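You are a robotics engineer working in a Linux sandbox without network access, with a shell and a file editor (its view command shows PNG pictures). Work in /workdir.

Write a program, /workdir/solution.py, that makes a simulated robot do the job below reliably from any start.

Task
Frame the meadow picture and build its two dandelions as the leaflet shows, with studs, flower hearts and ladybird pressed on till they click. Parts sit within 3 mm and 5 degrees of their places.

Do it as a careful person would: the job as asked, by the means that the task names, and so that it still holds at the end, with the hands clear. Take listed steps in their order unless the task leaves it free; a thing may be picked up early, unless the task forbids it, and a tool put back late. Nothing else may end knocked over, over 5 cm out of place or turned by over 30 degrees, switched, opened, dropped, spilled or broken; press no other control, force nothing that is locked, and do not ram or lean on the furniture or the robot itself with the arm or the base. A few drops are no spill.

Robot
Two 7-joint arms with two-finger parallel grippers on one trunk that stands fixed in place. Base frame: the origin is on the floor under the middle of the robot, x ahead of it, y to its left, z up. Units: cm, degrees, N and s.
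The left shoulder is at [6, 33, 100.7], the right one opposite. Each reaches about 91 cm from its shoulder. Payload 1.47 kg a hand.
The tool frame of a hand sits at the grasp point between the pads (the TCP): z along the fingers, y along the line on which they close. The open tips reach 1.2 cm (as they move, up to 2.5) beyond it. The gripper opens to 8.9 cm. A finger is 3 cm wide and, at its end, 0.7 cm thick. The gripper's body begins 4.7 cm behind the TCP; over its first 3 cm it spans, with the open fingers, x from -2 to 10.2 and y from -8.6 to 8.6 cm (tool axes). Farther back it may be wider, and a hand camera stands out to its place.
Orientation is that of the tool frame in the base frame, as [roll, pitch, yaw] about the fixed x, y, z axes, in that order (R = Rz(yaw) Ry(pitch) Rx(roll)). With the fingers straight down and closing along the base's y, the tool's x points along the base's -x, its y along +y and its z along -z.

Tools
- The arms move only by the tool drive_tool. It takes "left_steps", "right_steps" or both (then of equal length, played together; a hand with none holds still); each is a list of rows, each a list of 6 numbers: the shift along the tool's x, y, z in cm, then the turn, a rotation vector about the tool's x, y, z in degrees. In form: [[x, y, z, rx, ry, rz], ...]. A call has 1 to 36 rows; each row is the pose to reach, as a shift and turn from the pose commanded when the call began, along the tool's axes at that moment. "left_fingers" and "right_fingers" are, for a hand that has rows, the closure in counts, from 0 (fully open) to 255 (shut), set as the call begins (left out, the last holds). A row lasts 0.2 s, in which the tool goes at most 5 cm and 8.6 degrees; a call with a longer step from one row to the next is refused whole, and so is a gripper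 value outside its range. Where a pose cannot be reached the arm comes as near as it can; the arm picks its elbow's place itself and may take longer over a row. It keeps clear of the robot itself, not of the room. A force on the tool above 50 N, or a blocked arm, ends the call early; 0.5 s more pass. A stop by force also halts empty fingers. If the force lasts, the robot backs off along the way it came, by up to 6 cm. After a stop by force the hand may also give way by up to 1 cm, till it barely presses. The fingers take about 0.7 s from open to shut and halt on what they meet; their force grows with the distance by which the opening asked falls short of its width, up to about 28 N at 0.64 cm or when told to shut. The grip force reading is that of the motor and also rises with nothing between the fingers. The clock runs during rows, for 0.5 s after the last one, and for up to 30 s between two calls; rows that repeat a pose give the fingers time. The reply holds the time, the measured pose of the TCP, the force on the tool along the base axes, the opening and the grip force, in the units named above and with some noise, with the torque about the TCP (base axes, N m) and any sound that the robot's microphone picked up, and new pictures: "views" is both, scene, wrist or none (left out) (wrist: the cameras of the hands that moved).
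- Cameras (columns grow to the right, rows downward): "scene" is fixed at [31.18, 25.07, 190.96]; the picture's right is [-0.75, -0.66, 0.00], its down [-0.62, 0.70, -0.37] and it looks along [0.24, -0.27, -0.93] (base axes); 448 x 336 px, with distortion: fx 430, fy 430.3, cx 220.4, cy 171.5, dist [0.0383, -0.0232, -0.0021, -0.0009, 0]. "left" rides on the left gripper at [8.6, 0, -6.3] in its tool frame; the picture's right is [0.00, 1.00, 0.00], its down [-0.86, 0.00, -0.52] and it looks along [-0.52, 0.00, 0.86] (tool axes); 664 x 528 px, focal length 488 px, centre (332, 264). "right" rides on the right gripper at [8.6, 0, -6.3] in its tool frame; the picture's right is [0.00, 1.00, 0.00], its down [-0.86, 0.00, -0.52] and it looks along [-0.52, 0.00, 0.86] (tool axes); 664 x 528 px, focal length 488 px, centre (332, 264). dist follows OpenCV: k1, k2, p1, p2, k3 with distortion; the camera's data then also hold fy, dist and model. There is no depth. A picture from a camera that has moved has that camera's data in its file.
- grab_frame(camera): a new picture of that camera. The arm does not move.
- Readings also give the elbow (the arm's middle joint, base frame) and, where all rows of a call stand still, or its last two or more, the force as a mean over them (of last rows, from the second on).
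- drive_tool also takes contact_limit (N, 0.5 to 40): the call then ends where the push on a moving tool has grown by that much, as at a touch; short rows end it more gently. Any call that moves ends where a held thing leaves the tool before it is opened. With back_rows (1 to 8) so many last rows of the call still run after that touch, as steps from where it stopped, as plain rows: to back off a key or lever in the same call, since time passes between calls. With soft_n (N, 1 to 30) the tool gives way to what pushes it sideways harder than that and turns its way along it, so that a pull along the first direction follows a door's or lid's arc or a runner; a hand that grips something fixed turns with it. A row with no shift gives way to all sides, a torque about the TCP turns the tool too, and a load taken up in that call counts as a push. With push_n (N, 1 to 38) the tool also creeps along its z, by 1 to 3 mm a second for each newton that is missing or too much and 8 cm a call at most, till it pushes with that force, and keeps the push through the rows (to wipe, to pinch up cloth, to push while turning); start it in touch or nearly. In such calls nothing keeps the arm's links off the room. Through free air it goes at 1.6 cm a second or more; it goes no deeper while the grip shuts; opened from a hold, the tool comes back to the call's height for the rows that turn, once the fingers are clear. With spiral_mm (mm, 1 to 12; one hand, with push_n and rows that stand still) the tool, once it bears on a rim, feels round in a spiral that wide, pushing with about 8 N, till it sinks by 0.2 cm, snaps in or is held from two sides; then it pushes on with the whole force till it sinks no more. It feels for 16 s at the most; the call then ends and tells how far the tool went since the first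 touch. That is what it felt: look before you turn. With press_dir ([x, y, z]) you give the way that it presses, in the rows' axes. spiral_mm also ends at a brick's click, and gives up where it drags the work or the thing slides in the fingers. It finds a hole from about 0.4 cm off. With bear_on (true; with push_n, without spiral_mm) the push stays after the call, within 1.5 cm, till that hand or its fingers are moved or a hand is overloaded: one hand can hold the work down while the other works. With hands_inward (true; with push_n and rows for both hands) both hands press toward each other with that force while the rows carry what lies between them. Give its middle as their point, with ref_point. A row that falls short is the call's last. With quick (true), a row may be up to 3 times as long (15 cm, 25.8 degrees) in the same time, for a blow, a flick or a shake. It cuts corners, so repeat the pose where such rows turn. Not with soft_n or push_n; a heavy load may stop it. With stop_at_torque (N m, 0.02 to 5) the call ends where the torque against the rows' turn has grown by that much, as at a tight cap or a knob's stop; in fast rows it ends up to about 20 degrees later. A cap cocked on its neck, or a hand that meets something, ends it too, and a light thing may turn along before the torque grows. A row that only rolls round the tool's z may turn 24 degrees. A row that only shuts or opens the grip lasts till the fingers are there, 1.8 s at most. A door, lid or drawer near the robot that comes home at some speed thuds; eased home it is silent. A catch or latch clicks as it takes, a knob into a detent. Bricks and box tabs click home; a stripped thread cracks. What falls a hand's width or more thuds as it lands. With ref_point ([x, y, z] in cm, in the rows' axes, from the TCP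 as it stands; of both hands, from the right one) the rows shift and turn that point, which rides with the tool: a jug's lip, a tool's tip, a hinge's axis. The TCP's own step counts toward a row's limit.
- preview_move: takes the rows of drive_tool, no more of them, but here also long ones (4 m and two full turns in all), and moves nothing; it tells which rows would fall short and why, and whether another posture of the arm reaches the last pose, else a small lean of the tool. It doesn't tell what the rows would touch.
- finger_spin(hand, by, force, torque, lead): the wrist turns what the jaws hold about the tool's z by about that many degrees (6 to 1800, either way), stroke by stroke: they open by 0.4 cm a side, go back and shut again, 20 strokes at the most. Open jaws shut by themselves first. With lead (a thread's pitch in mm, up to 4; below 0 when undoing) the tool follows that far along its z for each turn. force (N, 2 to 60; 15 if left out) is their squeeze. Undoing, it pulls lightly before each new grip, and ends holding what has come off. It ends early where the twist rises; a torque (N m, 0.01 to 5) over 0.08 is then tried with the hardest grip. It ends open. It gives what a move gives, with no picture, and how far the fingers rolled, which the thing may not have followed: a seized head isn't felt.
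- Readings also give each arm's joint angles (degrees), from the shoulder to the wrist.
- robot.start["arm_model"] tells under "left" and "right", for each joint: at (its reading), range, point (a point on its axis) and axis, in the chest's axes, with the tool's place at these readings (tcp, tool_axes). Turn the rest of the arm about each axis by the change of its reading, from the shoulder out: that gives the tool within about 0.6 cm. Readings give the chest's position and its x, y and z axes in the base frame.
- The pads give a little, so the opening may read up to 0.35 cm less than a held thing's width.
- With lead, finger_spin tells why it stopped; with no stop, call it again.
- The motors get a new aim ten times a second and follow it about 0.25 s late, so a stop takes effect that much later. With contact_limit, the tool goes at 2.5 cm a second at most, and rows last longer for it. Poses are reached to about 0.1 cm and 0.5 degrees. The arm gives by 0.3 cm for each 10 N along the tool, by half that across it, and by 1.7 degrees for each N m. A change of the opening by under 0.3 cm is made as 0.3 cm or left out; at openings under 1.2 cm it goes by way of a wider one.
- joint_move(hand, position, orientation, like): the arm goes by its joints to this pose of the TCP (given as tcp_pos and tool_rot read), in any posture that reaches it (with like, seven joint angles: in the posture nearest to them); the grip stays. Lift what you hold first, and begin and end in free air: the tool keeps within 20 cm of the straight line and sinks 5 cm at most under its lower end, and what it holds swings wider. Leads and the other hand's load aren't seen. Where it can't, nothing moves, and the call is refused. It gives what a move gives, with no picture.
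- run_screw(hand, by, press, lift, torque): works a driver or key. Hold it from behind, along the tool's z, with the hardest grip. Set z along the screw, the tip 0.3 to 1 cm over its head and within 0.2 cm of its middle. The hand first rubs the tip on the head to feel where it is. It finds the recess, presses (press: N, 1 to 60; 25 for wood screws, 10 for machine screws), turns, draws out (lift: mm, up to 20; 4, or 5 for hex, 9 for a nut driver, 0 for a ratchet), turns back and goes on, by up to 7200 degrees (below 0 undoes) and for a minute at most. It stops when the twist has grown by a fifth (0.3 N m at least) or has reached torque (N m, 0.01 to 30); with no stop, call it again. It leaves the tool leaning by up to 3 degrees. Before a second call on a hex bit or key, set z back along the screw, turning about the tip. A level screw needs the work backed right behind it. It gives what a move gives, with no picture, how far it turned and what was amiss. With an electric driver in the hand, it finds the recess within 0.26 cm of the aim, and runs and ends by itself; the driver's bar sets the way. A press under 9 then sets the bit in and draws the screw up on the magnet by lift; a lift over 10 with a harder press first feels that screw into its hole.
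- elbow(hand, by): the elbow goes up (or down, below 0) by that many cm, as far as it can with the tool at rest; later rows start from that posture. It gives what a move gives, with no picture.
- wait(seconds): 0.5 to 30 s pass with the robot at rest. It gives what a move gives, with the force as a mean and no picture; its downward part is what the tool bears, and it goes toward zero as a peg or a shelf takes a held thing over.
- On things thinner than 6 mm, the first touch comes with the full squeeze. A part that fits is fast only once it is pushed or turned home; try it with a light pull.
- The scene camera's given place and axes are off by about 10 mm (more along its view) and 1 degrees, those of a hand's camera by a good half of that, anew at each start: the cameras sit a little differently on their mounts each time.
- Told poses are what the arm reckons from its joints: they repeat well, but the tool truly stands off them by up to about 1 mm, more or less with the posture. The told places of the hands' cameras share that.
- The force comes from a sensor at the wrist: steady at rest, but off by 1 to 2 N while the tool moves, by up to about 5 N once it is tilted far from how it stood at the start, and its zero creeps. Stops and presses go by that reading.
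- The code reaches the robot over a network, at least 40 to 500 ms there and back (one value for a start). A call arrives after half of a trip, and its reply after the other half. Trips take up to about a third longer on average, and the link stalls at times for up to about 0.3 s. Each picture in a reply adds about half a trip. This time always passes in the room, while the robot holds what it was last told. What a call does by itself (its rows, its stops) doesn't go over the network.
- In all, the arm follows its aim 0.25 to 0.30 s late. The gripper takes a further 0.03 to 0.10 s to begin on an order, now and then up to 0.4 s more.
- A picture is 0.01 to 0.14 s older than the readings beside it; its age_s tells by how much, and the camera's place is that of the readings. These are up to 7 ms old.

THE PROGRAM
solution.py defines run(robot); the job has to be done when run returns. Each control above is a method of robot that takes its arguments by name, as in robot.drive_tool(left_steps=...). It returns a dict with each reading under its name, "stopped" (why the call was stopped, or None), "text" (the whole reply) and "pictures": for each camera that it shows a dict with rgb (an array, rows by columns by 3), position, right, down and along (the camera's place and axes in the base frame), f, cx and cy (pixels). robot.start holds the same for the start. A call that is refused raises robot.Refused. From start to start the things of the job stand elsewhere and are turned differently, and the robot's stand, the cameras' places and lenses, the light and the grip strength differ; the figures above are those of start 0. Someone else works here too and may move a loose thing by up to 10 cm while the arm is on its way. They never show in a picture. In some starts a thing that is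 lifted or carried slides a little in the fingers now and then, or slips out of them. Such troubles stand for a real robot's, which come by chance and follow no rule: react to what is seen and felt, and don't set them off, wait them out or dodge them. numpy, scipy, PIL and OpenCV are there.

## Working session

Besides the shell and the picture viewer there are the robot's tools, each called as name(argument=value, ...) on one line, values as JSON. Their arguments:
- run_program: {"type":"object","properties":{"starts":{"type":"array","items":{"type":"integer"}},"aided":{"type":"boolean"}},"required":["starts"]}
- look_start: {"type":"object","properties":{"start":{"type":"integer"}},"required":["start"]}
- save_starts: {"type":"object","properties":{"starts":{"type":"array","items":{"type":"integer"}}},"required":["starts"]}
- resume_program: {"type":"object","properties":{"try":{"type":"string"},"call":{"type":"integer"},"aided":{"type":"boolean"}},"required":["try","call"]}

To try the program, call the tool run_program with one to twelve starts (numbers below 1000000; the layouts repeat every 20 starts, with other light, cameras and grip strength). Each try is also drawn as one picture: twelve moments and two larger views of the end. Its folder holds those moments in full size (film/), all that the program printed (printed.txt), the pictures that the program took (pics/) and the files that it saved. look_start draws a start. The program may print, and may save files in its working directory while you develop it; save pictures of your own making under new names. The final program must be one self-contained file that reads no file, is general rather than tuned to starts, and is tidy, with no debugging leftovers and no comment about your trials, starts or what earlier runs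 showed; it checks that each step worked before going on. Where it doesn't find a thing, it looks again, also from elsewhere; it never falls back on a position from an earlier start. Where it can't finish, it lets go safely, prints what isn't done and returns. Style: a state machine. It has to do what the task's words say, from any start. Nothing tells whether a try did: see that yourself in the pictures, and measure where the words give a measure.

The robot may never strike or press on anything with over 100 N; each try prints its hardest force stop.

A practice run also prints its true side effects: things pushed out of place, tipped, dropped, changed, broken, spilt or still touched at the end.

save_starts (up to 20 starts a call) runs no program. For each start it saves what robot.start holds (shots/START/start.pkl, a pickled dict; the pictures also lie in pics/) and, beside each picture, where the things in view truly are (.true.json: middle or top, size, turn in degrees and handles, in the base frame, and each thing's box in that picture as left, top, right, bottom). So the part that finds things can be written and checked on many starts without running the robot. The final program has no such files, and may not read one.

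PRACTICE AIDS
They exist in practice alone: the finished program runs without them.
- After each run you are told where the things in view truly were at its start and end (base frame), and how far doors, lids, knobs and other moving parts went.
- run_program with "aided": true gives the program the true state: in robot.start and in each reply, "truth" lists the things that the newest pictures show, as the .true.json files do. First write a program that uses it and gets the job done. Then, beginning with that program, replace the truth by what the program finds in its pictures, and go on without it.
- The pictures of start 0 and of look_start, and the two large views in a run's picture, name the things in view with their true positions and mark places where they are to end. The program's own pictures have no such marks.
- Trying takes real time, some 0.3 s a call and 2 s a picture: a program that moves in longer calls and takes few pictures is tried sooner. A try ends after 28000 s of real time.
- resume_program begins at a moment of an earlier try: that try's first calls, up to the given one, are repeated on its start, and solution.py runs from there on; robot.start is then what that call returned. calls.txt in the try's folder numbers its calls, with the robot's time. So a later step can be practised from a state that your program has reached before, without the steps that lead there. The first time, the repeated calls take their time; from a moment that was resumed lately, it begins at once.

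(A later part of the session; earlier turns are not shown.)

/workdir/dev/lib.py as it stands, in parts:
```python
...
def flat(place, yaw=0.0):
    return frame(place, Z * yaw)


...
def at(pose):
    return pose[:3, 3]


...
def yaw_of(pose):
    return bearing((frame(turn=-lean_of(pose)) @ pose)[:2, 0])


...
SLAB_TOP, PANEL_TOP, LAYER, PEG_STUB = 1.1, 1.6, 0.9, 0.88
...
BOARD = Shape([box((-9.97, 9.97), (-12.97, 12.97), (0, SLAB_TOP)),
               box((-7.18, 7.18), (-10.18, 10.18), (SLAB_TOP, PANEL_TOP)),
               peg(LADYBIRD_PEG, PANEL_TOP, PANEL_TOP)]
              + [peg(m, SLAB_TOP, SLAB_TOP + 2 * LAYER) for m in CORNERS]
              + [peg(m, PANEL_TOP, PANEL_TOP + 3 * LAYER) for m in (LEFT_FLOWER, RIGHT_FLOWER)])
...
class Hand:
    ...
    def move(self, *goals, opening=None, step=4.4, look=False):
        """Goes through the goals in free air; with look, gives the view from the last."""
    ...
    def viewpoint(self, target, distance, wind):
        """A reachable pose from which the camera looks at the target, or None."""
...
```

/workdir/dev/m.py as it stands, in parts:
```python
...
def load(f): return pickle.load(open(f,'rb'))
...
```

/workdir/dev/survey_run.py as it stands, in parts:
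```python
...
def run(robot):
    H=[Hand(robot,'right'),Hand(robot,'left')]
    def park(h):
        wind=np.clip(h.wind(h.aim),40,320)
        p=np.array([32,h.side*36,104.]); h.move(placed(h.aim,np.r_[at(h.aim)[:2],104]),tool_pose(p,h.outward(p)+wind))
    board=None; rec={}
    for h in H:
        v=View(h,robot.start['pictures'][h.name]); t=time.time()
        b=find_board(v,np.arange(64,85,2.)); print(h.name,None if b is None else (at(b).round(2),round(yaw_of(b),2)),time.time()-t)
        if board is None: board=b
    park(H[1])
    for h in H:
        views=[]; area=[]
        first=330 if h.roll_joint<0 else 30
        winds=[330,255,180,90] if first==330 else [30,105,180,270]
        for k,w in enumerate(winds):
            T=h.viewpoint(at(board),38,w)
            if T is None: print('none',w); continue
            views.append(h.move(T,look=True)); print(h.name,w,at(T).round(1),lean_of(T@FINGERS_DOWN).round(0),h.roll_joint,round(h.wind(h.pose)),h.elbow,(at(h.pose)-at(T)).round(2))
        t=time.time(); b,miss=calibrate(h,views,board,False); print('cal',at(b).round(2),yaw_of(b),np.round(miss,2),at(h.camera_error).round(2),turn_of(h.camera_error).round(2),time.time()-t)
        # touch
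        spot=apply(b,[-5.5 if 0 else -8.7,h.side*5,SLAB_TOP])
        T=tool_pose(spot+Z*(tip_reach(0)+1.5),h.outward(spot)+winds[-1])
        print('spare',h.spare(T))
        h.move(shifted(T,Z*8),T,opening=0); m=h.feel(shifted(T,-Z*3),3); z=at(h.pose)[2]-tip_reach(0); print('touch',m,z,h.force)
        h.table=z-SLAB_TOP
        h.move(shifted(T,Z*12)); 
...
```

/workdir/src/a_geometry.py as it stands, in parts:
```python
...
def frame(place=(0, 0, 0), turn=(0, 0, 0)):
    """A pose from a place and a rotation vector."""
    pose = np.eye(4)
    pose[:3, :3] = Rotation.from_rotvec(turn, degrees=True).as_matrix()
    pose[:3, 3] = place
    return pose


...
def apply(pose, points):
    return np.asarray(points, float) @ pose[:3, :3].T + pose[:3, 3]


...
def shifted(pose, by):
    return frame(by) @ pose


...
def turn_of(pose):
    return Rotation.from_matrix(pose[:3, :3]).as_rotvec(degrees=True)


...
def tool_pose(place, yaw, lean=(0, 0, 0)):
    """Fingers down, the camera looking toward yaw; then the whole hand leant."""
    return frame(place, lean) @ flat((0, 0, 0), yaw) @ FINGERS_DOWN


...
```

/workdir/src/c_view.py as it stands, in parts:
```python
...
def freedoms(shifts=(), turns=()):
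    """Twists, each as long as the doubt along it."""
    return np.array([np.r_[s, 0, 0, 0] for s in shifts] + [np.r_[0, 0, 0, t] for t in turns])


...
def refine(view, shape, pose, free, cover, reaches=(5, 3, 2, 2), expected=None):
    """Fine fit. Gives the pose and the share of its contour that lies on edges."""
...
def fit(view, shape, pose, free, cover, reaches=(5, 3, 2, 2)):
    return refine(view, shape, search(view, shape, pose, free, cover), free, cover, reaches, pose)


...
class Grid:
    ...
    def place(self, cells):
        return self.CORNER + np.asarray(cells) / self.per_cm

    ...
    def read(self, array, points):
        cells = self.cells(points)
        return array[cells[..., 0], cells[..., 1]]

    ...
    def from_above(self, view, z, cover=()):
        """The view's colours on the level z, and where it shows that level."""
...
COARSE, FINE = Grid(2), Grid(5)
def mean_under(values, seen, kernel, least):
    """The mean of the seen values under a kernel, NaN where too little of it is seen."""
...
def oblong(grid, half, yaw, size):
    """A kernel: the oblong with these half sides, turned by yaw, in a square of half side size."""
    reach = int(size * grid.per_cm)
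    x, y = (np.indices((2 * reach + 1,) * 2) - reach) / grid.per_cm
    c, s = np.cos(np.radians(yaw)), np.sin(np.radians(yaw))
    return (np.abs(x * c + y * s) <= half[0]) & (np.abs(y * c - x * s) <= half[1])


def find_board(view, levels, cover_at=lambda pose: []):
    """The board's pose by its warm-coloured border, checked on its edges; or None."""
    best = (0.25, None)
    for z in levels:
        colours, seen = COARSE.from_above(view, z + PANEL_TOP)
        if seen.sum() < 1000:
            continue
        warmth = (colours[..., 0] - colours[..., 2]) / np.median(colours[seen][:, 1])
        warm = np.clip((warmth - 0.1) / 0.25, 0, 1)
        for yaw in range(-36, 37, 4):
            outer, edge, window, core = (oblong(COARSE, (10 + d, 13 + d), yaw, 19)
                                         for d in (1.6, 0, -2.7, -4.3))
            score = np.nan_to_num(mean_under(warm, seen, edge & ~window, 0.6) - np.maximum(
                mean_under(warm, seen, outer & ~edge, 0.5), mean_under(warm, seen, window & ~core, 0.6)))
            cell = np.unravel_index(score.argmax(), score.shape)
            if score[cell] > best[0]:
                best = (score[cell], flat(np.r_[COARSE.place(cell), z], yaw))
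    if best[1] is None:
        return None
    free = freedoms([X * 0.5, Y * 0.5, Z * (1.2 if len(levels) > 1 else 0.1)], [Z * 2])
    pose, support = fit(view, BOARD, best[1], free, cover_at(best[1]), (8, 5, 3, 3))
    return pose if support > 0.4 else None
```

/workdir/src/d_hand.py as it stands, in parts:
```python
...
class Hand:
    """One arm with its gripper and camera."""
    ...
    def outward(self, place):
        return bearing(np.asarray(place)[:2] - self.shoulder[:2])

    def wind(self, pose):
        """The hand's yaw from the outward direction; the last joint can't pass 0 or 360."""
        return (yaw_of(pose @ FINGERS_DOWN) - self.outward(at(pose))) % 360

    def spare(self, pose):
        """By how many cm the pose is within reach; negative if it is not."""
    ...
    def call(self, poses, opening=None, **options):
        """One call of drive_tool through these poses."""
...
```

View /workdir/v/s1.png

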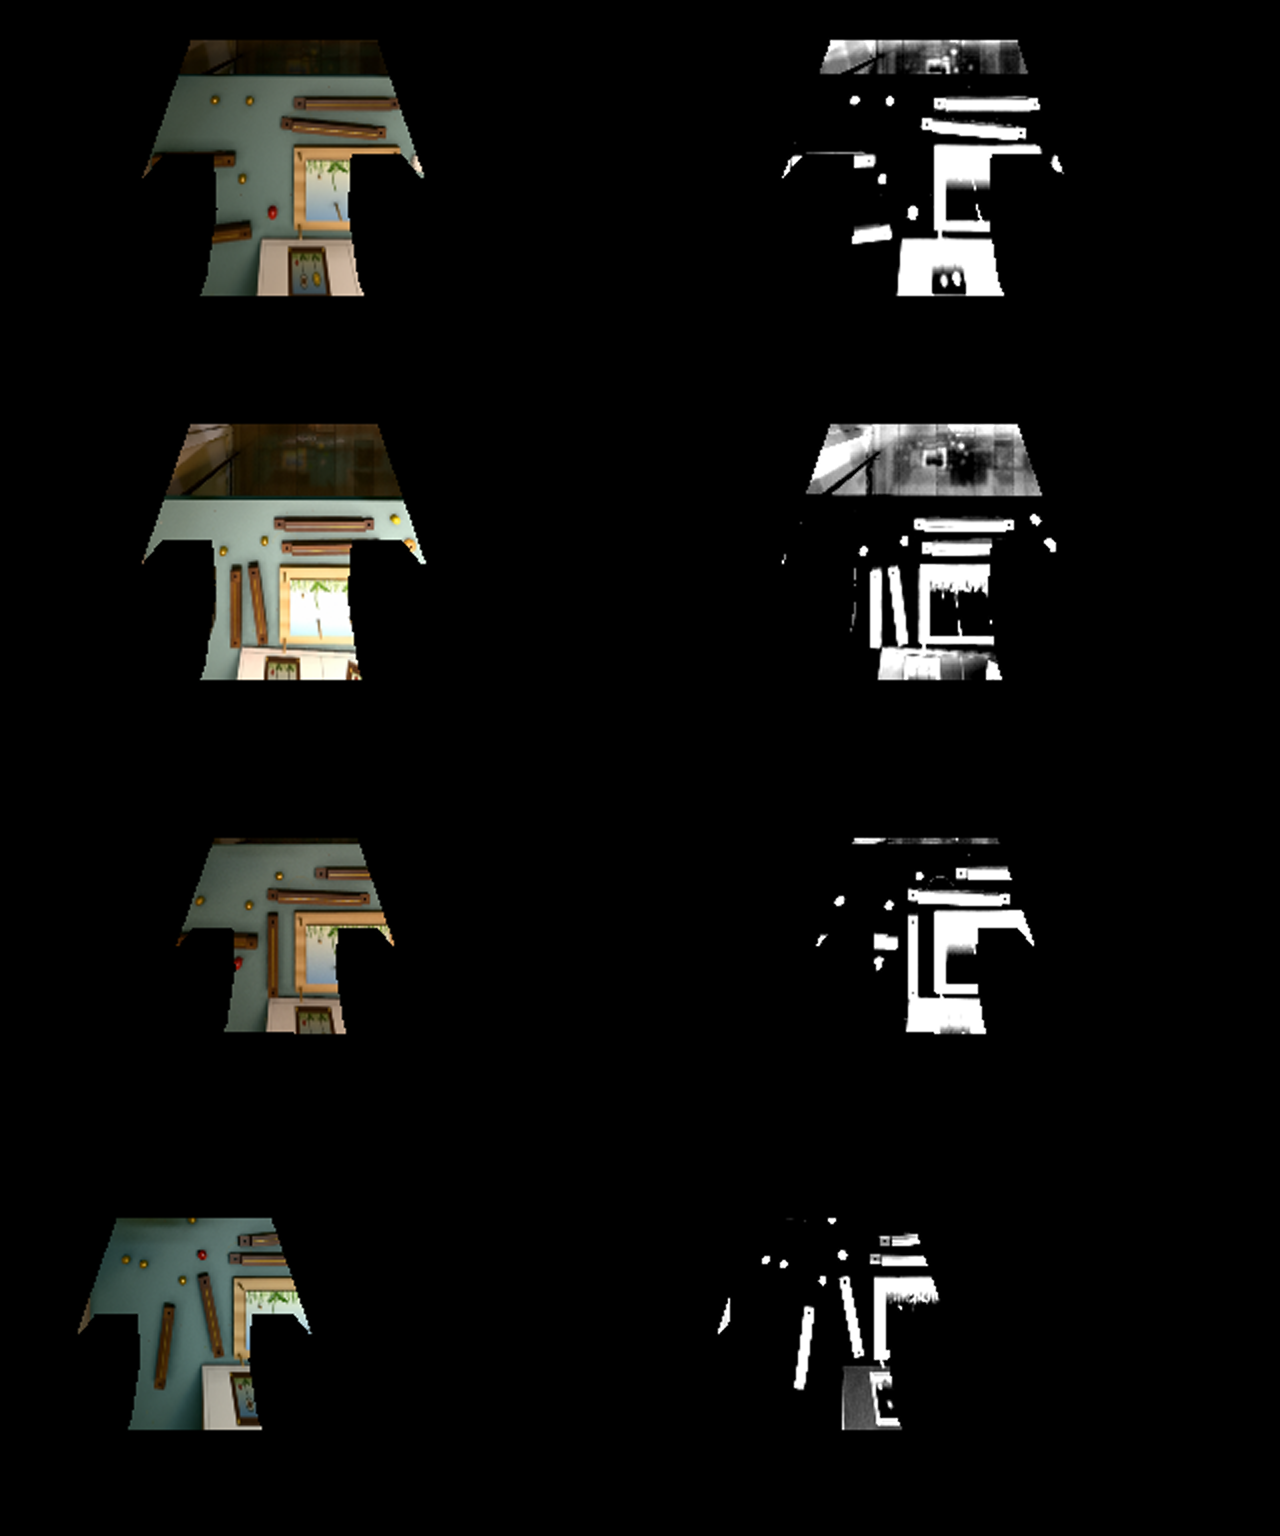

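```bash
cd /workdir; python3 - <<'E'
import re
s=open('src/c_view.py').read()
a=s.index('def find_board')
s=s[:a]+'''def find_board(view, levels, cover_at=lambda pose: []):
    """The board's pose by its warm-coloured border, checked on its edges; or None."""
    best = (0.1, None)
    for z in levels:
        colours, seen = COARSE.from_above(view, z + PANEL_TOP)
        if seen.sum() < 1000:
            continue
        warmth = (colours[..., 0] - colours[..., 2]) / np.median(colours[seen][:, 1])
        for yaw in range(-30, 31, 5):
            outer, edge, window, core = (oblong(COARSE, (10 + d, 13 + d), yaw, 19)
                                         for d in (1.6, 0, -2.7, -4.3))
            score = np.nan_to_num(mean_under(warmth, seen, edge & ~window, 0.7) - np.maximum(
                mean_under(warmth, seen, outer & ~edge, 0.5),
                mean_under(warmth, seen, window & ~core, 0.7)))
            cell = np.unravel_index(score.argmax(), score.shape)
            if score[cell] > best[0]:
                best = (score[cell], flat(np.r_[COARSE.place(cell), z], yaw))
    if best[1] is None:
        return None
    sight = at(best[1]) - at(view.pose)
    free = freedoms([X * 0.6, Y * 0.6, sight * (0.05 if len(levels) > 1 else 0.003)], [Z * 2.5])
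    pose, support = fit(view, BOARD, best[1], free, cover_at(best[1]))
    pose, support = refine(view, BOARD, pose, np.vstack([free, freedoms(turns=[X, Y])]), cover_at(pose))
    print('find_board',round(best[0],2),at(best[1]),at(pose).round(2),round(yaw_of(pose),1),round(support,2))
    return flat(at(pose), yaw_of(pose)) if support > 0.5 else None
'''
open('src/c_view.py','w').write(s)
s=open('dev/survey_run.py').read()
a=s.index("    for h in H:\n        v=View"); b=s.index("    for h in H:\n        views=[]")
s=s[:a]+'''    park(H[1])
    h=H[0]
    for spot in ((62,-5),(62,20),(62,-30)):
        T=h.viewpoint(np.r_[spot,76.],50,330)
        v=h.move(T,look=True); print(at(T),h.elbow)
        rec['first']=dict(rgb=v.rgb,told=v.told,width=v.width,f=v.focal)
        board=find_board(v,np.arange(64,85,2.5))
        if board is not None: break
'''+s[b:]
open('dev/survey_run.py','w').write(s)
E
cat > dev/mk.sh <<'E'
#!/bin/bash
cd /workdir
cat src/[a-y]_*.py > dev/lib.py
if [ -n "$1" ]; then cat dev/lib.py "$1" > solution.py; fi
python3 -m py_compile solution.py
E
chmod +x dev/mk.sh; dev/mk.sh dev/survey_run.py
```

```text
(no output)
```

run_program(starts=[0,2,12], aided=true)

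```text
start 0: the program crashed; ended at 33 s after 11 calls; force stops 0; side effects: none; picture: runs/009_start0/film.png
truly, at the start (base frame, cm): long frame rail middle [46.1, 1.5, 74.9], turned -90.0 degrees; short frame rail middle [78.2, -31.9, 74.9], turned 98.0 degrees; long frame rail middle [52.2, -1.7, 74.9], turned -95.0 degrees; short frame rail middle [59.9, -36.0, 74.9], turned 91.0 degrees; calyx middle [58.3, 29.6, 74.4], turned -48.0 degrees; wide petal ring middle [52.0, 21.1, 74.4], turned -24.0 degrees; small petal ring middle [69.1, 24.2, 74.4], turned 82.0 degrees; calyx middle [76.1, 34.0, 74.4], turned 49.0 degrees; wide petal ring middle [61.0, 20.1, 74.4], turned -55.0 degrees; small petal ring middle [81.2, 26.6, 74.4], turned -8.0 degrees; corner stud middle [65.0, -24.3, 74.7], turned -154.0 degrees; corner stud middle [45.5, -31.3, 74.7], turned -47.0 degrees; corner stud middle [45.7, -22.6, 74.7], turned -114.0 degrees; corner stud middle [67.2, -33.1, 74.7], turned 20.0 degrees; flower heart middle [66.8, 39.1, 74.7], turned -75.0 degrees; flower heart middle [45.6, 20.0, 74.7], turned 61.0 degrees
truly, at the end (base frame, cm): long frame rail middle [46.1, 1.5, 74.9], turned -90.0 degrees; short frame rail middle [78.2, -31.9, 74.9], turned 98.0 degrees; long frame rail middle [52.2, -1.7, 74.9], turned -95.0 degrees; short frame rail middle [59.9, -36.0, 74.9], turned 91.0 degrees; calyx middle [58.3, 29.6, 74.4], turned -48.0 degrees; wide petal ring middle [52.0, 21.1, 74.4], turned -24.0 degrees; small petal ring middle [69.1, 24.2, 74.4], turned 82.0 degrees; calyx middle [76.1, 34.0, 74.4], turned 49.0 degrees; wide petal ring middle [61.0, 20.1, 74.4], turned -55.0 degrees; small petal ring middle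 [81.2, 26.6, 74.4], turned -8.0 degrees; corner stud middle [65.0, -24.3, 74.7], turned -154.0 degrees; corner stud middle [45.7, -22.6, 74.7], turned -114.0 degrees; corner stud middle [67.2, -33.1, 74.7], turned 20.0 degrees; flower heart middle [66.8, 39.1, 74.7], turned -75.0 degrees; flower heart middle [45.6, 20.0, 74.7], turned 61.0 degrees; ladybird button middle [73.1, -16.8, 74.8], turned -3.0 degrees
[ 47.23933363  -4.17358178 114.04364461] [ 13.39 -27.8  129.1 ]
find_board 0.69 [67.   1.5 74. ] [66.08  1.32 75.34] -0.1 0.98
right 330 [ 56.9   1.3 102.7] [0. 0. 0.] -145.7 326 [ 21.6  -22.5  123.79] [0.03 0.01 0.04]
right 255 [ 59.5   7.8 102.7] [ 5. -9.  0.] -70.2 247 [ 21.41 -19.   122.  ] [-0.01 -0.03  0.01]
right 180 [ 65.4   1.  104.2] [ 10. -17.   0.] -7.1 180 [ 19.81 -21.21 124.28] [-0.    0.01  0.02]
right 90 [ 66.6  -9.  102.3] [ 5. -9.  0.] 69.5 98 [ 21.39 -21.   123.19] [ 0.02 -0.03  0.05]
cal [66.76  1.55 74.11] -0.07014856264190397 [0.15 0.23 0.15 0.15] [0.2  0.42 1.35] [ 0.52  0.06 -0.1 ] 1.4132697582244873
spare 10.037720704067702
touch True 75.20697954674942 [0.  0.  0.8]
cal [66.76  1.55 74.11] -0.05671413064867036 [0.15 0.23 0.15 0.15] [0.19 0.42 1.36] [ 0.52  0.07 -0.11]
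right (-17, 4) 30 [ 45.1 -12.5 105.1] [0. 0. 0.] 150.5 37 [  9.48 -36.3  130.08] [-0.08  0.01 -0.02]
Traceback (most recent call last):
  File "solution.py", line 621, in run
    area.append(h.move(T,opening=8.9,look=True)); print(h.name,d,w,at(T).round(1),lean_of(T@FINGERS_DOWN).round(0),h.roll_joint,round(h.wind(h.pose)),h.elbow,(at(h.pose)-at(T)).round(2))
                ~~~~~~^^^^^^^^^^^^^^^^^^^^^^^^^
  File "solution.py", line 561, in move
    raise Stopped(reply["stopped"] or "a pose was out of reach")
<run_path>.Stopped: stopped in row 3 (right hand): the arm was blocked (forearm on something outside); the commanded pose is now the measured one

start 2: the program crashed; ended at 4 s after 1 calls; force stops 0; side effects: none; picture: runs/009_start2/film.png
truly, at the start (base frame, cm): long frame rail middle [55.6, -4.8, 74.9], turned 90.0 degrees; short frame rail middle [76.2, -22.0, 74.9], turned 7.0 degrees; long frame rail middle [61.5, -2.9, 74.9], turned 92.0 degrees; short frame rail middle [77.2, -27.8, 74.9], turned 0.0 degrees; calyx middle [84.1, 15.5, 74.4], turned -89.0 degrees; wide petal ring middle [60.9, 26.4, 74.4], turned 77.0 degrees; small petal ring middle [61.4, 17.8, 74.4], turned 43.0 degrees; calyx middle [70.5, 32.9, 74.4], turned 150.0 degrees; wide petal ring middle [80.4, 28.4, 74.4], turned 163.0 degrees; small petal ring middle [74.7, 18.5, 74.4], turned 108.0 degrees; corner stud middle [63.1, -31.5, 74.7], turned 44.0 degrees; corner stud middle [76.6, -35.9, 74.7], turned 65.0 degrees; corner stud middle [64.0, -43.1, 74.7], turned 13.0 degrees; corner stud middle [60.3, -20.5, 74.7], turned 154.0 degrees; flower heart middle [54.3, 13.9, 74.7], turned -139.0 degrees; flower heart middle [69.7, 15.6, 74.7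], turned -7.0 degrees
truly, at the end (base frame, cm): long frame rail middle [55.6, -4.8, 74.9], turned 90.0 degrees; short frame rail middle [76.2, -22.0, 74.9], turned 7.0 degrees; long frame rail middle [61.5, -2.9, 74.9], turned 92.0 degrees; short frame rail middle [77.2, -27.8, 74.9], turned 0.0 degrees; calyx middle [84.1, 15.5, 74.4], turned -89.0 degrees; wide petal ring middle [60.9, 26.4, 74.4], turned 77.0 degrees; small petal ring middle [61.4, 17.8, 74.4], turned 43.0 degrees; calyx middle [70.5, 32.9, 74.4], turned 150.0 degrees; wide petal ring middle [80.4, 28.4, 74.4], turned 163.0 degrees; small petal ring middle [74.7, 18.5, 74.4], turned 108.0 degrees; corner stud middle [63.1, -31.5, 74.7], turned 44.0 degrees; corner stud middle [76.6, -35.9, 74.7], turned 65.0 degrees; corner stud middle [64.0, -43.1, 74.7], turned 13.0 degrees; corner stud middle [60.3, -20.5, 74.7], turned 154.0 degrees; flower heart middle [54.3, 13.9, 74.7], turned -139.0 degrees; flower heart middle [69.7, 15.6, 74.7], turned -7.0 degrees
Traceback (most recent call last):
  File "solution.py", line 590, in run
    park(H[1])
    ~~~~^^^^^^
  File "solution.py", line 588, in park
    p=np.array([32,h.side*36,104.]); h.move(placed(h.aim,np.r_[at(h.aim)[:2],104]),tool_pose(p,h.outward(p)+wind))
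                                     ~~~~~~^^^^^^^^^^^^^^^^^^^^^^^^^^^^^^^^^^^^^^^^^^^^^^^^^^^^^^^^^^^^^^^^^^^^^^^
  File "solution.py", line 561, in move
    raise Stopped(reply["stopped"] or "a pose was out of reach")
<run_path>.Stopped: a pose was out of reach

start 12: the program crashed; ended at 4 s after 1 calls; force stops 0; side effects: none; picture: runs/009_start12/film.png
truly, at the start (base frame, cm): long frame rail middle [41.5, -12.1, 74.9], turned -85.0 degrees; short frame rail middle [60.7, -32.2, 74.9], turned 11.0 degrees; long frame rail middle [47.0, -14.4, 74.9], turned -90.0 degrees; short frame rail middle [68.4, -43.6, 74.9], turned 173.0 degrees; calyx middle [51.4, 13.8, 74.4], turned 174.0 degrees; wide petal ring middle [71.6, 14.5, 74.4], turned -130.0 degrees; small petal ring middle [45.2, 23.9, 74.4], turned -132.0 degrees; calyx middle [61.2, 11.6, 74.4], turned -63.0 degrees; wide petal ring middle [65.5, 24.6, 74.4], turned -110.0 degrees; small petal ring middle [47.8, 4.1, 74.4], turned 81.0 degrees; corner stud middle [48.4, -49.1, 74.7], turned 39.0 degrees; corner stud middle [52.5, -39.2, 74.7], turned -132.0 degrees; corner stud middle [37.2, -36.8, 74.7], turned -84.0 degrees; corner stud middle [47.2, -53.5, 74.7], turned -129.0 degrees; flower heart middle [84.1, 11.4, 74.7], turned -133.0 degrees; flower heart middle [35.8, -5.4, 74.7], turned 141.0 degrees
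truly, at the end (base frame, cm): long frame rail middle [41.5, -12.1, 74.9], turned -85.0 degrees; short frame rail middle [60.7, -32.2, 74.9], turned 11.0 degrees; long frame rail middle [47.0, -14.4, 74.9], turned -90.0 degrees; short frame rail middle [68.4, -43.6, 74.9], turned 173.0 degrees; calyx middle [51.4, 13.8, 74.4], turned 174.0 degrees; wide petal ring middle [71.6, 14.5, 74.4], turned -130.0 degrees; small petal ring middle [45.2, 23.9, 74.4], turned -132.0 degrees; calyx middle [61.2, 11.6, 74.4], turned -63.0 degrees; wide petal ring middle [65.5, 24.6, 74.4], turned -110.0 degrees; small petal ring middle [47.8, 4.1, 74.4], turned 81.0 degrees; corner stud middle [48.4, -49.1, 74.7], turned 39.0 degrees; corner stud middle [52.5, -39.2, 74.7], turned -132.0 degrees; corner stud middle [37.2, -36.8, 74.7], turned -84.0 degrees; corner stud middle [47.2, -53.5, 74.7], turned -129.0 degrees; flower heart middle [84.1, 11.4, 74.7], turned -133.0 degrees; ladybird button middle [46.0, -34.3, 74.8], turned -126.0 degrees
Traceback (most recent call last):
  File "solution.py", line 590, in run
    park(H[1])
    ~~~~^^^^^^
  File "solution.py", line 588, in park
    p=np.array([32,h.side*36,104.]); h.move(placed(h.aim,np.r_[at(h.aim)[:2],104]),tool_pose(p,h.outward(p)+wind))
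                                     ~~~~~~^^^^^^^^^^^^^^^^^^^^^^^^^^^^^^^^^^^^^^^^^^^^^^^^^^^^^^^^^^^^^^^^^^^^^^^
  File "solution.py", line 561, in move
    raise Stopped(reply["stopped"] or "a pose was out of reach")
<run_path>.Stopped: a pose was out of reach
```

```bash
cd /workdir; cut -c1-600 runs/009_start0/calls.txt | tail -4; echo; cut -c1-1500 runs/009_start2/calls.txt; echo;  cut -c1-1500 runs/009_start12/calls.txt; python3 - <<'E'
import pickle,numpy as np
s=pickle.load(open('shots/0/start.pkl','rb'))
for k,v in s['arm_model'].items(): print(k,v)
for i in range(20):
    s=pickle.load(open(f'shots/{i}/start.pkl','rb'))
    print(i,s['left_tcp_pos'],s['left_joint angles'],s['right_tcp_pos'],s['right_joint angles'])
E
```

```text
8 25.4 s drive_tool
9 27.0 s drive_tool
10 31.0 s drive_tool
11 33.1 s drive_tool

1 4.1 s drive_tool

1 4.3 s drive_tool
left {'at': [-37.17, -15.17, -6.76, 112.45, -1.77, 82.45, 136.62], 'range': [[-175.0, 175.0], [-116.0, 118.0], [-175.0, 175.0], [-3.0, 181.0], [-175.0, 175.0], [-95.0, 178.0], [-175.0, 175.0]], 'point': [[6.0, 33.0, 0.0], [6.0, 33.0, 0.0], [-0.11, 28.37, 28.28], [3.53, 31.9, 29.64], [28.74, 56.12, 32.92], [28.74, 56.12, 32.92], [34.28, 61.37, 23.25]], 'axis': [[0.0, 0.0, -1.0], [-0.6041, 0.7969, 0.0], [0.2085, 0.1581, -0.9652], [-0.6904, 0.7227, -0.0308], [-0.7198, -0.6822, 0.1285], [-0.6879, 0.7258, -0.0001], [-0.0022, -0.002, 1.0]], 'slides': [False, False, False, False, False, False, False], 'tcp': [34.31, 61.4, 8.27], 'tool_axes': [[-1.0, -0.0015, -0.0022], [-0.0015, 1.0, 0.0019], [0.0022, 0.002, -1.0]]}
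right {'at': [35.39, -23.45, -3.03, 120.52, -1.23, 82.92, -147.23], 'range': [[-175.0, 175.0], [-116.0, 118.0], [-175.0, 175.0], [-3.0, 181.0], [-175.0, 175.0], [-95.0, 178.0], [-175.0, 175.0]], 'point': [[6.0, -33.0, 0.0], [6.0, -33.0, 0.0], [-3.51, -39.75, 26.88], [0.58, -37.2, 28.97], [30.05, -18.42, 32.43], [30.05, -18.42, 32.43], [36.44, -14.31, 22.72]], 'axis': [[0.0, 0.0, 1.0], [-0.5792, 0.8152, 0.0], [-0.3245, -0.2305, 0.9174], [-0.5388, 0.8422, 0.0211], [0.8345, 0.537, -0.1235], [-0.5412, 0.8409, -0.0003], [0.0, -0.0003, -1.0]], 'slides': [False, False, False, False, False, False, False], 'tcp': [36.44, -14.32, 7.74], 'tool_axes': [[-1.0, 0.0001, 0.0], [0.0001, 1.0, -0.0003], [0.0, -0.0003, -1.0]]}
0 [34.31, 61.41, 108.97] [-37.2, -15.2, -6.8, 112.5, -1.8, 82.4, 136.6] [36.43, -14.32, 108.42] [35.4, -23.5, -3.0, 120.5, -1.2, 82.9, -147.2]
1 [42.38, 18.65, 105.27] [85.8, -30.6, -50.6, 119.2, -23.5, 82.1, -137.0] [43.68, -15.34, 100.76] [83.4, -19.7, -51.6, 121.9, -16.2, 71.5, -141.0]
2 [43.84, 14.83, 106.0] [40.4, -11.9, -13.2, 114.0, -2.7, 77.7, -151.9] [36.43, -14.34, 108.62] [59.2, -25.6, -21.4, 120.0, -9.2, 84.0, -139.3]
3 [48.22, 22.99, 98.99] [93.0, -27.2, -69.1, 120.3, -26.8, 71.9, -144.7] [52.0, -21.32, 99.39] [-69.7, 24.9, 95.2, 111.3, -26.0, 72.9, -145.7]
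4 [44.09, 24.98, 101.1] [57.1, -22.6, -39.1, 126.6, -14.7, 71.9, -155.0] [44.73, -11.9, 98.89] [36.4, -6.2, -7.5, 120.1, -0.9, 66.1, -150.6]
5 [44.28, 29.88, 100.66] [61.3, -28.3, -47.6, 127.7, -21.5, 73.4, -156.3] [44.19, -13.84, 99.26] [52.6, -9.9, -24.4, 122.4, -4.5, 66.7, -149.6]
6 [48.49, 22.37, 99.44] [94.5, -26.2, -69.9, 119.0, -25.7, 72.3, -145.1] [49.63, -22.48, 100.46] [72.1, -9.5, -55.1, 116.4, -8.3, 69.3, -159.8]
7 [42.2, 19.09, 108.71] [38.2, -18.1, -14.3, 115.0, -4.4, 82.7, -154.8] [42.24, -18.89, 103.18] [60.5, -21.3, -33.5, 123.7, -12.0, 74.7, -147.9]
8 [38.46, 25.81, 108.73] [79.5, -45.9, -42.9, 121.7, -29.3, 94.6, -136.0] [43.59, -15.62, 102.72] [56.7, -14.3, -28.6, 120.1, -7.1, 72.7, -149.0]
9 [42.42, 18.44, 102.89] [38.9, -17.4, -15.0, 123.8, -4.6, 73.0, -154.1] [45.74, -22.5, 99.61] [72.6, -20.7, -51.3, 124.5, -17.1, 69.6, -150.8]
10 [44.49, 12.78, 105.77] [41.0, -8.9, -12.2, 111.5, -2.0, 77.2, -150.6] [45.17, -26.9, 98.54] [58.8, -21.4, -44.5, 128.7, -16.2, 67.6, -157.6]
11 [45.1, 10.04, 98.71] [27.1, -3.8, 3.2, 117.9, 0.3, 65.9, -149.8] [38.78, -25.26, 108.14] [67.7, -38.2, -38.0, 123.0, -22.3, 88.9, -143.3]
12 [44.92, 11.29, 101.48] [32.0, -6.1, -2.7, 115.8, -0.3, 70.3, -150.6] [43.34, -36.69, 101.74] [-56.5, -28.3, 42.2, 127.8, 19.3, 74.8, 156.9]
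13 [39.31, 24.43, 104.7] [35.6, -27.8, -16.9, 128.8, -8.0, 78.0, -157.7] [44.58, -12.44, 101.16] [42.2, -7.9, -13.3, 118.0, -2.0, 69.7, -150.4]
14 [40.62, 22.2, 103.35] [80.4, -38.1, -47.9, 126.6, -27.6, 82.1, -136.6] [43.92, -14.63, 101.34] [59.7, -12.7, -30.9, 120.7, -6.9, 70.4, -148.3]
15 [43.91, 14.66, 102.33] [74.2, -15.8, -43.3, 119.3, -11.3, 72.5, -144.7] [45.92, -25.31, 98.41] [37.1, -13.9, -24.2, 127.4, -6.2, 65.5, -163.8]
16 [43.38, 16.14, 102.73] [39.5, -13.7, -13.7, 120.9, -3.4, 72.4, -152.8] [42.47, -18.42, 107.61] [81.6, -27.2, -47.0, 115.3, -19.6, 84.3, -140.0]
17 [45.84, 19.15, 104.9] [69.7, -16.3, -44.3, 115.1, -11.6, 77.0, -150.8] [43.95, -14.32, 101.9] [83.4, -17.6, -50.8, 119.2, -14.3, 72.7, -142.1]
18 [43.06, 24.46, 105.84] [67.7, -28.7, -43.1, 120.7, -19.5, 81.5, -148.8] [49.07, -11.99, 104.13] [21.3, 0.0, 4.7, 104.7, 0.0, 75.3, -154.0]
19 [47.66, 28.01, 98.19] [78.3, -25.1, -63.0, 124.3, -23.8, 69.5, -153.6] [43.22, -16.59, 105.61] [84.9, -24.4, -50.2, 116.3, -18.9, 80.4, -139.4]
```

View /workdir/runs/009_start0/film.png

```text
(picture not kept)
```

```bash
cd /workdir; python3 - <<'E'
import json,numpy as np,glob
for i in range(20):
    T={}
    for f in glob.glob(f'shots/{i}/pics/*.true.json'):
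        for t in json.load(open(f))['things']: T[(t['name'],tuple(t['centre']))]=t
    b=[t for t in T.values() if 'meadow' in t['name'] or 'leaflet' in t['name']]
    P=[t for t in T.values() if any(k in t['name'] for k in ('rail','stud','calyx','ring','heart','lady'))]
    P.sort(key=lambda t:t['centre'][1])
    print(i,[(t['name'][:6],t['centre'][:2]) for t in b][:2],len(P),[(t['name'][:7],t['centre'][:2],t['yaw'] if 'rail' in t['name'] else '') for t in P[:3]])
E
cat > dev/jm.py <<'E'

import time
def fk(model,q):
    T=np.eye(4); pts=[];axs=[]
    for p,a,d in zip(model['point'],model['axis'],np.subtract(q,model['at'])):
        pts.append(apply(T,p)); axs.append(T[:3,:3]@a)
        T=T@frame(p,np.multiply(a,d))@frame(np.negative(p))
    T0=frame(model['tcp'],Rotation.from_matrix(np.transpose(model['tool_axes'])).as_rotvec(degrees=True))
    return T@T0,np.array(pts),np.array(axs)
def ik(h,pose,chest):
    model=h.robot.start['arm_model'][h.name]
    q=np.array([-h.side*h.outward(at(pose)),10,0,90,0,75,180-h.wind(pose)])
    goal=shifted(pose,-chest)
    for _ in range(12):
        T,pts,axs=fk(model,q)
        J=np.r_[np.radians(np.cross(axs,at(T)-pts)).T,axs.T][:,[0,1,3,4,5,6]]
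        e=np.r_[at(goal)-at(T),turn_of(goal@inv(T))]
        d=np.linalg.solve(J.T@J+1e-4*np.eye(6),J.T@e)
        q[[0,1,3,4,5,6]]+=d/max(1,abs(d).max()/25)
    return q,norm(e)
def run(robot):
    H=[Hand(robot,'right'),Hand(robot,'left')]
    chest=np.array(robot.start['chest position'])
    def go(h,p,w,lean=0):
        p=np.array(p,float); o=h.outward(p)
        T=tool_pose(p,o+w,-lean*flat((0,0,0),o)[:3,1])
        q,e=ik(h,T,chest); t=time.time()
        try:
            r=robot.joint_move(hand=h.name,position=at(T).tolist(),orientation=Rotation.from_matrix(T[:3,:3]).as_euler('xyz',degrees=True).tolist(),like=q.round(2).tolist())
        except robot.Refused as x:
            print('refused',p,w,q.round(0),x); return
        h.read(r); h.aim=T
        print(h.name,p,w,lean,'spare %.1f'%h.spare(T),q.round(0),round(e,3),r[h.name+'_joint angles'],(at(h.pose)-p).round(2),turn_of(h.pose@inv(T)).round(2),h.elbow,'t',r['t'],r['stopped'],round(time.time()-t,2))
        return r
    r=go(H[1],(32,36,104),320); print(r and r['text'])
    h=H[0]
    go(h,(56,0,103),330); go(h,(56,0,90),30); 
    r=h.call([shifted(h.aim,-Z*1)]); print(at(h.pose),r['right_joint angles'])
    go(h,(45,-12,105),37); go(h,(48,-28,105),30); go(h,(48,-36,88),330); go(h,(48,-40,88),30); go(h,(48,-42,88),30);go(h,(70,-40,88),300); go(h,(70,-10,88),180); go(h,(80,-20,88),180,30)
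    go(h,(36,-10,86),10);go(h,(36,-10,86),350); go(h,(32,-36,104),320)
    h=H[1]
    go(h,(56,0,103),330); go(h,(56,0,86),30); go(h,(35,20,86),200); go(h,(88,30,86),180,40); go(h,(32,36,104),40)
E
dev/mk.sh dev/jm.py
```

```text
0 [] 16 [('short f', [59.9, -36.0], 91.0), ('corner ', [67.2, -33.1], ''), ('short f', [78.2, -31.9], 98.0)]
1 [] 16 [('corner ', [44.4, -40.3], ''), ('corner ', [41.7, -35.7], ''), ('corner ', [50.2, -34.0], '')]
2 [] 16 [('corner ', [64.0, -43.1], ''), ('corner ', [76.6, -35.9], ''), ('corner ', [63.1, -31.5], '')]
3 [] 16 [('short f', [78.6, -34.0], -30.0), ('corner ', [59.5, -33.6], ''), ('corner ', [45.8, -27.4], '')]
4 [] 16 [('short f', [72.4, -31.0], -13.0), ('corner ', [56.5, -30.1], ''), ('corner ', [58.6, -24.4], '')]
5 [] 16 [('corner ', [43.1, -36.6], ''), ('corner ', [54.0, -35.8], ''), ('short f', [63.7, -30.9], -92.0)]
6 [] 16 [('corner ', [40.0, -43.3], ''), ('short f', [71.7, -38.7], 137.0), ('corner ', [51.1, -29.7], '')]
7 [] 16 [('corner ', [40.1, -38.6], ''), ('corner ', [49.7, -38.3], ''), ('corner ', [54.2, -35.3], '')]
8 [] 16 [('short f', [67.8, -34.4], 125.0), ('corner ', [42.1, -28.2], ''), ('corner ', [51.5, -23.5], '')]
9 [] 16 [('corner ', [45.4, -38.6], ''), ('corner ', [52.3, -34.0], ''), ('corner ', [49.1, -30.0], '')]
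10 [] 16 [('corner ', [50.5, -47.3], ''), ('corner ', [45.4, -43.5], ''), ('corner ', [61.0, -43.3], '')]
11 [] 16 [('corner ', [54.7, -52.3], ''), ('short f', [66.1, -47.7], 72.0), ('corner ', [56.2, -42.7], '')]
12 [] 16 [('corner ', [47.2, -53.5], ''), ('corner ', [48.4, -49.1], ''), ('short f', [68.4, -43.6], 173.0)]
13 [] 16 [('short f', [53.8, -35.0], 0.0), ('short f', [69.8, -28.6], 76.0), ('corner ', [55.7, -24.9], '')]
14 [] 16 [('corner ', [42.1, -39.5], ''), ('short f', [60.4, -28.0], 4.0), ('corner ', [39.7, -19.9], '')]
15 [] 16 [('corner ', [44.1, -36.1], ''), ('short f', [70.3, -31.4], 130.0), ('corner ', [54.0, -31.4], '')]
16 [] 16 [('short f', [69.3, -36.2], -83.0), ('corner ', [40.7, -34.2], ''), ('corner ', [46.2, -33.1], '')]
17 [] 16 [('short f', [69.0, -46.0], -64.0), ('corner ', [49.0, -39.0], ''), ('short f', [67.2, -32.8], 0.0)]
18 [] 16 [('corner ', [56.6, -36.6], ''), ('corner ', [74.5, -35.5], ''), ('corner ', [50.5, -31.1], '')]
19 [] 16 [('corner ', [73.4, -40.1], ''), ('short f', [65.1, -32.5], 2.0), ('corner ', [43.2, -31.6], '')]
```

run_program(starts=[0,3], aided=true)

```text
start 0: the program ran to its end; ended at 81 s after 20 calls; force stops 1, the hardest at 50 N; side effects: none; picture: runs/010_start0/film.png
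truly, at the start (base frame, cm): long frame rail middle [46.1, 1.5, 74.9], turned -90.0 degrees; short frame rail middle [78.2, -31.9, 74.9], turned 98.0 degrees; long frame rail middle [52.2, -1.7, 74.9], turned -95.0 degrees; short frame rail middle [59.9, -36.0, 74.9], turned 91.0 degrees; calyx middle [58.3, 29.6, 74.4], turned -48.0 degrees; wide petal ring middle [52.0, 21.1, 74.4], turned -24.0 degrees; small petal ring middle [69.1, 24.2, 74.4], turned 82.0 degrees; calyx middle [76.1, 34.0, 74.4], turned 49.0 degrees; wide petal ring middle [61.0, 20.1, 74.4], turned -55.0 degrees; small petal ring middle [81.2, 26.6, 74.4], turned -8.0 degrees; corner stud middle [65.0, -24.3, 74.7], turned -154.0 degrees; corner stud middle [45.5, -31.3, 74.7], turned -47.0 degrees; corner stud middle [45.7, -22.6, 74.7], turned -114.0 degrees; corner stud middle [67.2, -33.1, 74.7], turned 20.0 degrees; flower heart middle [66.8, 39.1, 74.7], turned -75.0 degrees; flower heart middle [45.6, 20.0, 74.7], turned 61.0 degrees
truly, at the end (base frame, cm): long frame rail middle [46.1, 1.5, 74.9], turned -90.0 degrees; short frame rail middle [78.2, -31.9, 74.9], turned 98.0 degrees; long frame rail middle [52.2, -1.7, 74.9], turned -95.0 degrees; short frame rail middle [59.9, -36.0, 74.9], turned 91.0 degrees; calyx middle [58.3, 29.6, 74.4], turned -48.0 degrees; wide petal ring middle [52.0, 21.1, 74.4], turned -24.0 degrees; small petal ring middle [69.1, 24.2, 74.4], turned 82.0 degrees; calyx middle [76.1, 34.0, 74.4], turned 49.0 degrees; wide petal ring middle [61.0, 20.1, 74.4], turned -55.0 degrees; small petal ring middle [81.2, 26.6, 74.4], turned -8.0 degrees; corner stud middle [65.0, -24.3, 74.7], turned -154.0 degrees; corner stud middle [45.5, -31.3,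 74.7], turned -47.0 degrees; corner stud middle [45.7, -22.6, 74.7], turned -114.0 degrees; corner stud middle [67.2, -33.1, 74.7], turned 20.0 degrees; flower heart middle [66.8, 39.1, 74.7], turned -75.0 degrees; flower heart middle [45.6, 20.0, 74.7], turned 61.0 degrees
-1.1, -6.4, 133.5, -0.8, 47.2, 151.1] [0.02 0.32 0.05] [-0.57 -0.18  0.1 ] [ 10.6  -34.01 130.09] t 36.0 None 0.6
right [ 70. -40.  88.] 300 0 spare 4.4 [  -6.   39.    0.   76.    0.   65. -120.] 0.0 [-2.7, 4.9, -4.0, 126.3, -6.2, 45.8, 101.7] [-16.92   0.09   0.57] [ -5.43   5.2  141.94] [ 13.71 -33.71 129.48] t 38.6 stopped (right hand): the force on the tool passed its limit at 50 N (the readings are from after the stop); the commanded pose is now the measured one 0.91
right [ 70. -10.  88.] 180 0 spare 0.8 [20. 49.  0. 60.  0. 72. -0.] 0.0 [19.1, 49.0, 1.3, 59.1, -1.1, 72.1, 0.4] [0.02 0.   0.01] [-0.16  0.15  0.15] [ 30.12 -24.49 115.99] t 41.5 None 0.8
right [ 80. -20.  88.] 180 30 spare 5.9 [10. 43.  0. 82.  0. 25. -0.] 0.0 [10.7, 42.7, -0.9, 81.8, 1.2, 25.8, -0.7] [ 0.02  0.01 -0.03] [-0.05  0.3  -0.05] [ 29.3  -28.69 118.7 ] t 43.4 None 0.57
right [ 36. -10.  86.] 10 0 spare -100.0 [ 37.  -8.   0. 145.  -0.  43. 170.] 0.0 [33.1, -8.1, 4.5, 145.2, 0.7, 42.6, 169.5] [-0.04 -0.02 -0.03] [ 0.09 -0.35  0.05] [  6.69 -32.1  130.39] t 47.6 None 1.07
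right [ 36. -10.  86.] 350 0 spare -100.0 [  37.   -8.    0.  145.   -0.   43. -170.] 0.0 [41.1, -7.8, -3.8, 144.7, -0.5, 43.2, -169.4] [ 0.01 -0.04 -0.02] [ 0.09  0.27 -0.25] [  7.21 -32.4  130.4 ] t 55.2 None 1.81
right [ 32. -36. 104.] 320 0 spare 11.6 [  -7.  -44.    0.  141.   -0.   82. -140.] 0.0 [-6.4, -43.9, -0.1, 141.5, -0.1, 82.2, -140.0] [-0.05 -0.05 -0.03] [-0.08 -0.21  0.1 ] [-10.5  -31.2  125.41] t 57.1 None 0.52
left [ 56.   0. 103.] 330 0 spare 3.5 [  33.   25.    0.   73.    0.   82. -210.] 0.0 [-111.3, -81.3, 54.5, 67.2, 95.7, 126.0, 116.8] [ 0.03 -0.01 -0.04] [ 0.09  0.04 -0.28] [ 20.3    7.99 108.2 ] t 63.7 None 1.43
left [56.  0. 86.] 30 0 spare 9.1 [ 33.  31.   0.  93.   0.  56. 210.] 0.0 [84.4, 67.8, -83.1, 88.4, 67.8, 84.2, 175.0] [-0.01  0.06 -0.03] [-0.3   0.02 -0.08] [ 13.79   6.31 111.18] t 69.3 None 1.33
left [35. 20. 86.] 200 0 spare 4.2 [ 24. -20.   0. 156.   0.  44.  20.] 0.0 [23.8, -20.2, 0.3, 156.4, 0.1, 43.6, 19.9] [-0.01  0.04 -0.01] [-0.01 -0.2  -0.05] [  1.21  35.08 129.99] t 73.3 None 1.31
left [88. 30. 86.] 180 40 spare 2.0 [ 2. 57.  0. 66.  0. 17. -0.] 0.0 [2.3, 57.1, -0.3, 65.8, 0.0, 17.3, 0.3] [0.   0.02 0.  ] [0.08 0.2  0.17] [ 33.39  31.9  112.21] t 76.0 None 0.93
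left [ 32.  36. 104.] 40 0 spare 11.6 [ -7. -44.   0. 141.   0.  82. 220.] 0.0 [-76.7, -66.7, 38.7, 137.8, 36.0, 100.8, 175.2] [0.03 0.04 0.01] [-0.07 -0.21 -0.16] [  3.39   7.6  115.99] t 80.4 None 1.4

start 3: the program ran to its end; ended at 79 s after 20 calls; force stops 0; side effects: none; picture: runs/010_start3/film.png
truly, at the start (base frame, cm): long frame rail middle [46.6, -1.7, 74.9], turned -90.0 degrees; short frame rail middle [68.6, -21.7, 74.9], turned 12.0 degrees; long frame rail middle [52.4, 2.3, 74.9], turned -88.0 degrees; short frame rail middle [78.6, -34.0, 74.9], turned -30.0 degrees; calyx middle [61.8, 15.1, 74.4], turned 0.0 degrees; wide petal ring middle [43.8, 28.7, 74.4], turned -132.0 degrees; small petal ring middle [53.6, 19.0, 74.4], turned 174.0 degrees; calyx middle [70.6, 15.0, 74.4], turned 101.0 degrees; wide petal ring middle [54.8, 36.3, 74.4], turned 127.0 degrees; small petal ring middle [60.1, 22.2, 74.4], turned -179.0 degrees; corner stud middle [45.8, -27.4, 74.7], turned 10.0 degrees; corner stud middle [59.5, -33.6, 74.7], turned -22.0 degrees; corner stud middle [54.8, -27.3, 74.7], turned -132.0 degrees; corner stud middle [44.2, -19.0, 74.7], turned 140.0 degrees; flower heart middle [41.8, 18.0, 74.7], turned -179.0 degrees; flower heart middle [47.6, 21.7, 74.7], turned -32.0 degrees
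truly, at the end (base frame, cm): long frame rail middle [46.6, -1.7, 74.9], turned -90.0 degrees; short frame rail middle [68.6, -21.7, 74.9], turned 12.0 degrees; long frame rail middle [52.4, 2.3, 74.9], turned -88.0 degrees; short frame rail middle [78.6, -34.0, 74.9], turned -30.0 degrees; calyx middle [61.8, 15.1, 74.4], turned 0.0 degrees; wide petal ring middle [43.8, 28.7, 74.4], turned -132.0 degrees; small petal ring middle [53.6, 19.0, 74.4], turned 174.0 degrees; calyx middle [70.6, 15.0, 74.4], turned 101.0 degrees; wide petal ring middle [54.8, 36.3, 74.4], turned 127.0 degrees; small petal ring middle [60.1, 22.2, 74.4], turned -179.0 degrees; corner stud middle [45.8, -27.4, 74.7], turned 10.0 degrees; corner stud middle [59.5, -33.6, 74.7], turned -22.0 degrees; corner stud middle [54.8, -27.3, 74.7], turned -132.0 degrees; corner stud middle [44.2, -19.0, 74.7], turned 140.0 degrees; flower heart middle [41.8, 18.0, 74.7], turned -179.0 degrees; flower heart middle [47.6, 21.7, 74.7], turned -32.0 degrees
0.   -0.   -0.01] [ 10.41 -33.8  130.11] t 28.9 None 1.95
right [ 48. -42.  88.] 30 0 spare 15.3 [-12.  -1.   0. 133.   0.  48. 150.] 0.0 [-5.3, -0.8, -6.7, 133.2, -0.2, 47.6, 150.2] [0.01 0.03 0.04] [ 0.   -0.    0.02] [ 10.68 -34.1  130.12] t 29.9 None 0.48
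right [ 70. -40.  88.] 300 0 spare 4.4 [  -6.   39.    0.   76.    0.   65. -120.] 0.0 [-7.7, 39.0, 2.2, 76.2, -1.7, 64.9, -119.0] [ 0.01  0.04 -0.05] [-0.13  0.05 -0.04] [ 28.28 -35.79 120.21] t 36.0 None 1.88
right [ 70. -10.  88.] 180 0 spare 0.8 [20. 49.  0. 60.  0. 72. -0.] 0.0 [20.4, 48.8, -1.3, 59.5, 1.2, 71.8, -0.4] [ 0.   -0.02 -0.02] [ 0.06  0.13 -0.15] [ 29.91 -24.19 116.1 ] t 39.2 None 1.16
right [ 80. -20.  88.] 180 30 spare 6.0 [10. 43.  0. 82.  0. 25. -0.] 0.0 [10.7, 42.4, -0.9, 82.4, 1.1, 25.2, -0.5] [-0.04 -0.07  0.04] [ 0.   -0.   -0.15] [ 29.21 -28.71 118.8 ] t 41.2 None 0.57
right [ 36. -10.  86.] 10 0 spare -100.0 [ 37.  -8.   0. 145.   0.  43. 170.] 0.0 [32.6, -7.8, 5.1, 144.8, 0.7, 43.1, 169.7] [-0.03  0.04 -0.02] [-0.28 -0.01 -0.05] [  6.8  -31.99 130.4 ] t 45.4 None 1.15
right [ 36. -10.  86.] 350 0 spare -100.0 [  37.   -8.    0.  145.    0.   43. -170.] 0.0 [41.6, -8.1, -4.1, 145.1, -0.7, 42.9, -169.5] [-0.05  0.02  0.02] [ 0.13 -0.04  0.05] [  7.   -32.61 130.4 ] t 52.9 None 1.67
right [ 32. -36. 104.] 320 0 spare 11.6 [  -7.  -44.    0.  141.    0.   82. -140.] 0.0 [-6.4, -43.6, -0.1, 141.2, -0.2, 82.4, -139.7] [-0.03 -0.03  0.01] [-0.07  0.07 -0.17] [-10.31 -31.2  125.48] t 54.9 None 0.57
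left [ 56.   0. 103.] 330 0 spare 3.5 [  33.   25.    0.   73.    0.   82. -210.] 0.0 [-110.9, -80.7, 55.4, 67.2, 94.8, 125.4, 117.0] [ 0.04 -0.03 -0.03] [0.09 0.04 0.04] [ 20.2   8.  108.4] t 61.4 None 1.42
left [56.  0. 86.] 30 0 spare 9.1 [ 33.  31.   0.  93.   0.  56. 210.] 0.0 [84.4, 68.0, -83.1, 88.1, 67.7, 84.2, 175.4] [ 0.06 -0.    0.  ] [-0.11 -0.09  0.14] [ 13.91   6.2  111.11] t 67.6 None 1.43
left [35. 20. 86.] 200 0 spare 4.2 [ 24. -20.   0. 156.   0.  44.  20.] 0.0 [23.7, -20.1, 0.4, 156.1, 0.2, 44.1, 19.7] [-0.06  0.01  0.05] [ 0.01  0.2  -0.02] [  1.3   35.   129.99] t 71.6 None 1.03
left [88. 30. 86.] 180 40 spare 2.0 [ 2. 57.  0. 66.  0. 17. -0.] 0.0 [2.2, 57.0, -0.1, 65.9, 0.9, 17.2, -0.6] [-0.04  0.05  0.03] [-0.22  0.21  0.02] [ 33.4  32.  112.2] t 74.2 None 0.89
left [ 32.  36. 104.] 40 0 spare 11.6 [ -7. -44.   0. 141.  -0.  82. 220.] 0.0 [-76.6, -66.9, 38.8, 137.9, 36.0, 100.7, 175.2] [ 0.    0.03 -0.03] [ 0.22 -0.21 -0.14] [  3.29   7.6  115.91] t 78.6 None 1.47
```

```bash
cd /workdir; cat runs/010_start0/printed.txt | cut -c1-900 | head -16
```

```text
left [ 32.  36. 104.] 320 0 spare 11.6 [  -7.  -44.    0.  141.    0.   82. -220.] 0.0 [64.8, -67.7, -39.1, 137.6, -36.5, 101.8, -174.5] [-0.06  0.    0.01] [-0.08  0.06 -0.06] [ -1.88  57.51 115.59] t 6.9 None 1.75
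t: 6.9
left_tcp_pos: [31.94, 36.0, 104.01]
left_tool_rot: [-179.9, 0.0, 146.5]
left_ft_force: [-0.1, 0.0, 0.0]
left_wrist_torque: [0.01, -0.01, 0.0]
left_width: 8.88
left_grasp_force: 0.0
left_joint angles: [64.8, -67.7, -39.1, 137.6, -36.5, 101.8, -174.5]
left_elbow: [-1.88, 57.51, 115.59]
right_tcp_pos: [36.44, -14.32, 108.42]
right_tool_rot: [-180.0, 0.0, -180.0]
right_ft_force: [-0.1, -0.2, -0.2]
right_wrist_torque: [0.03, -0.03, 0.0]
right_width: 8.88
right_grasp_force: 0.1
```

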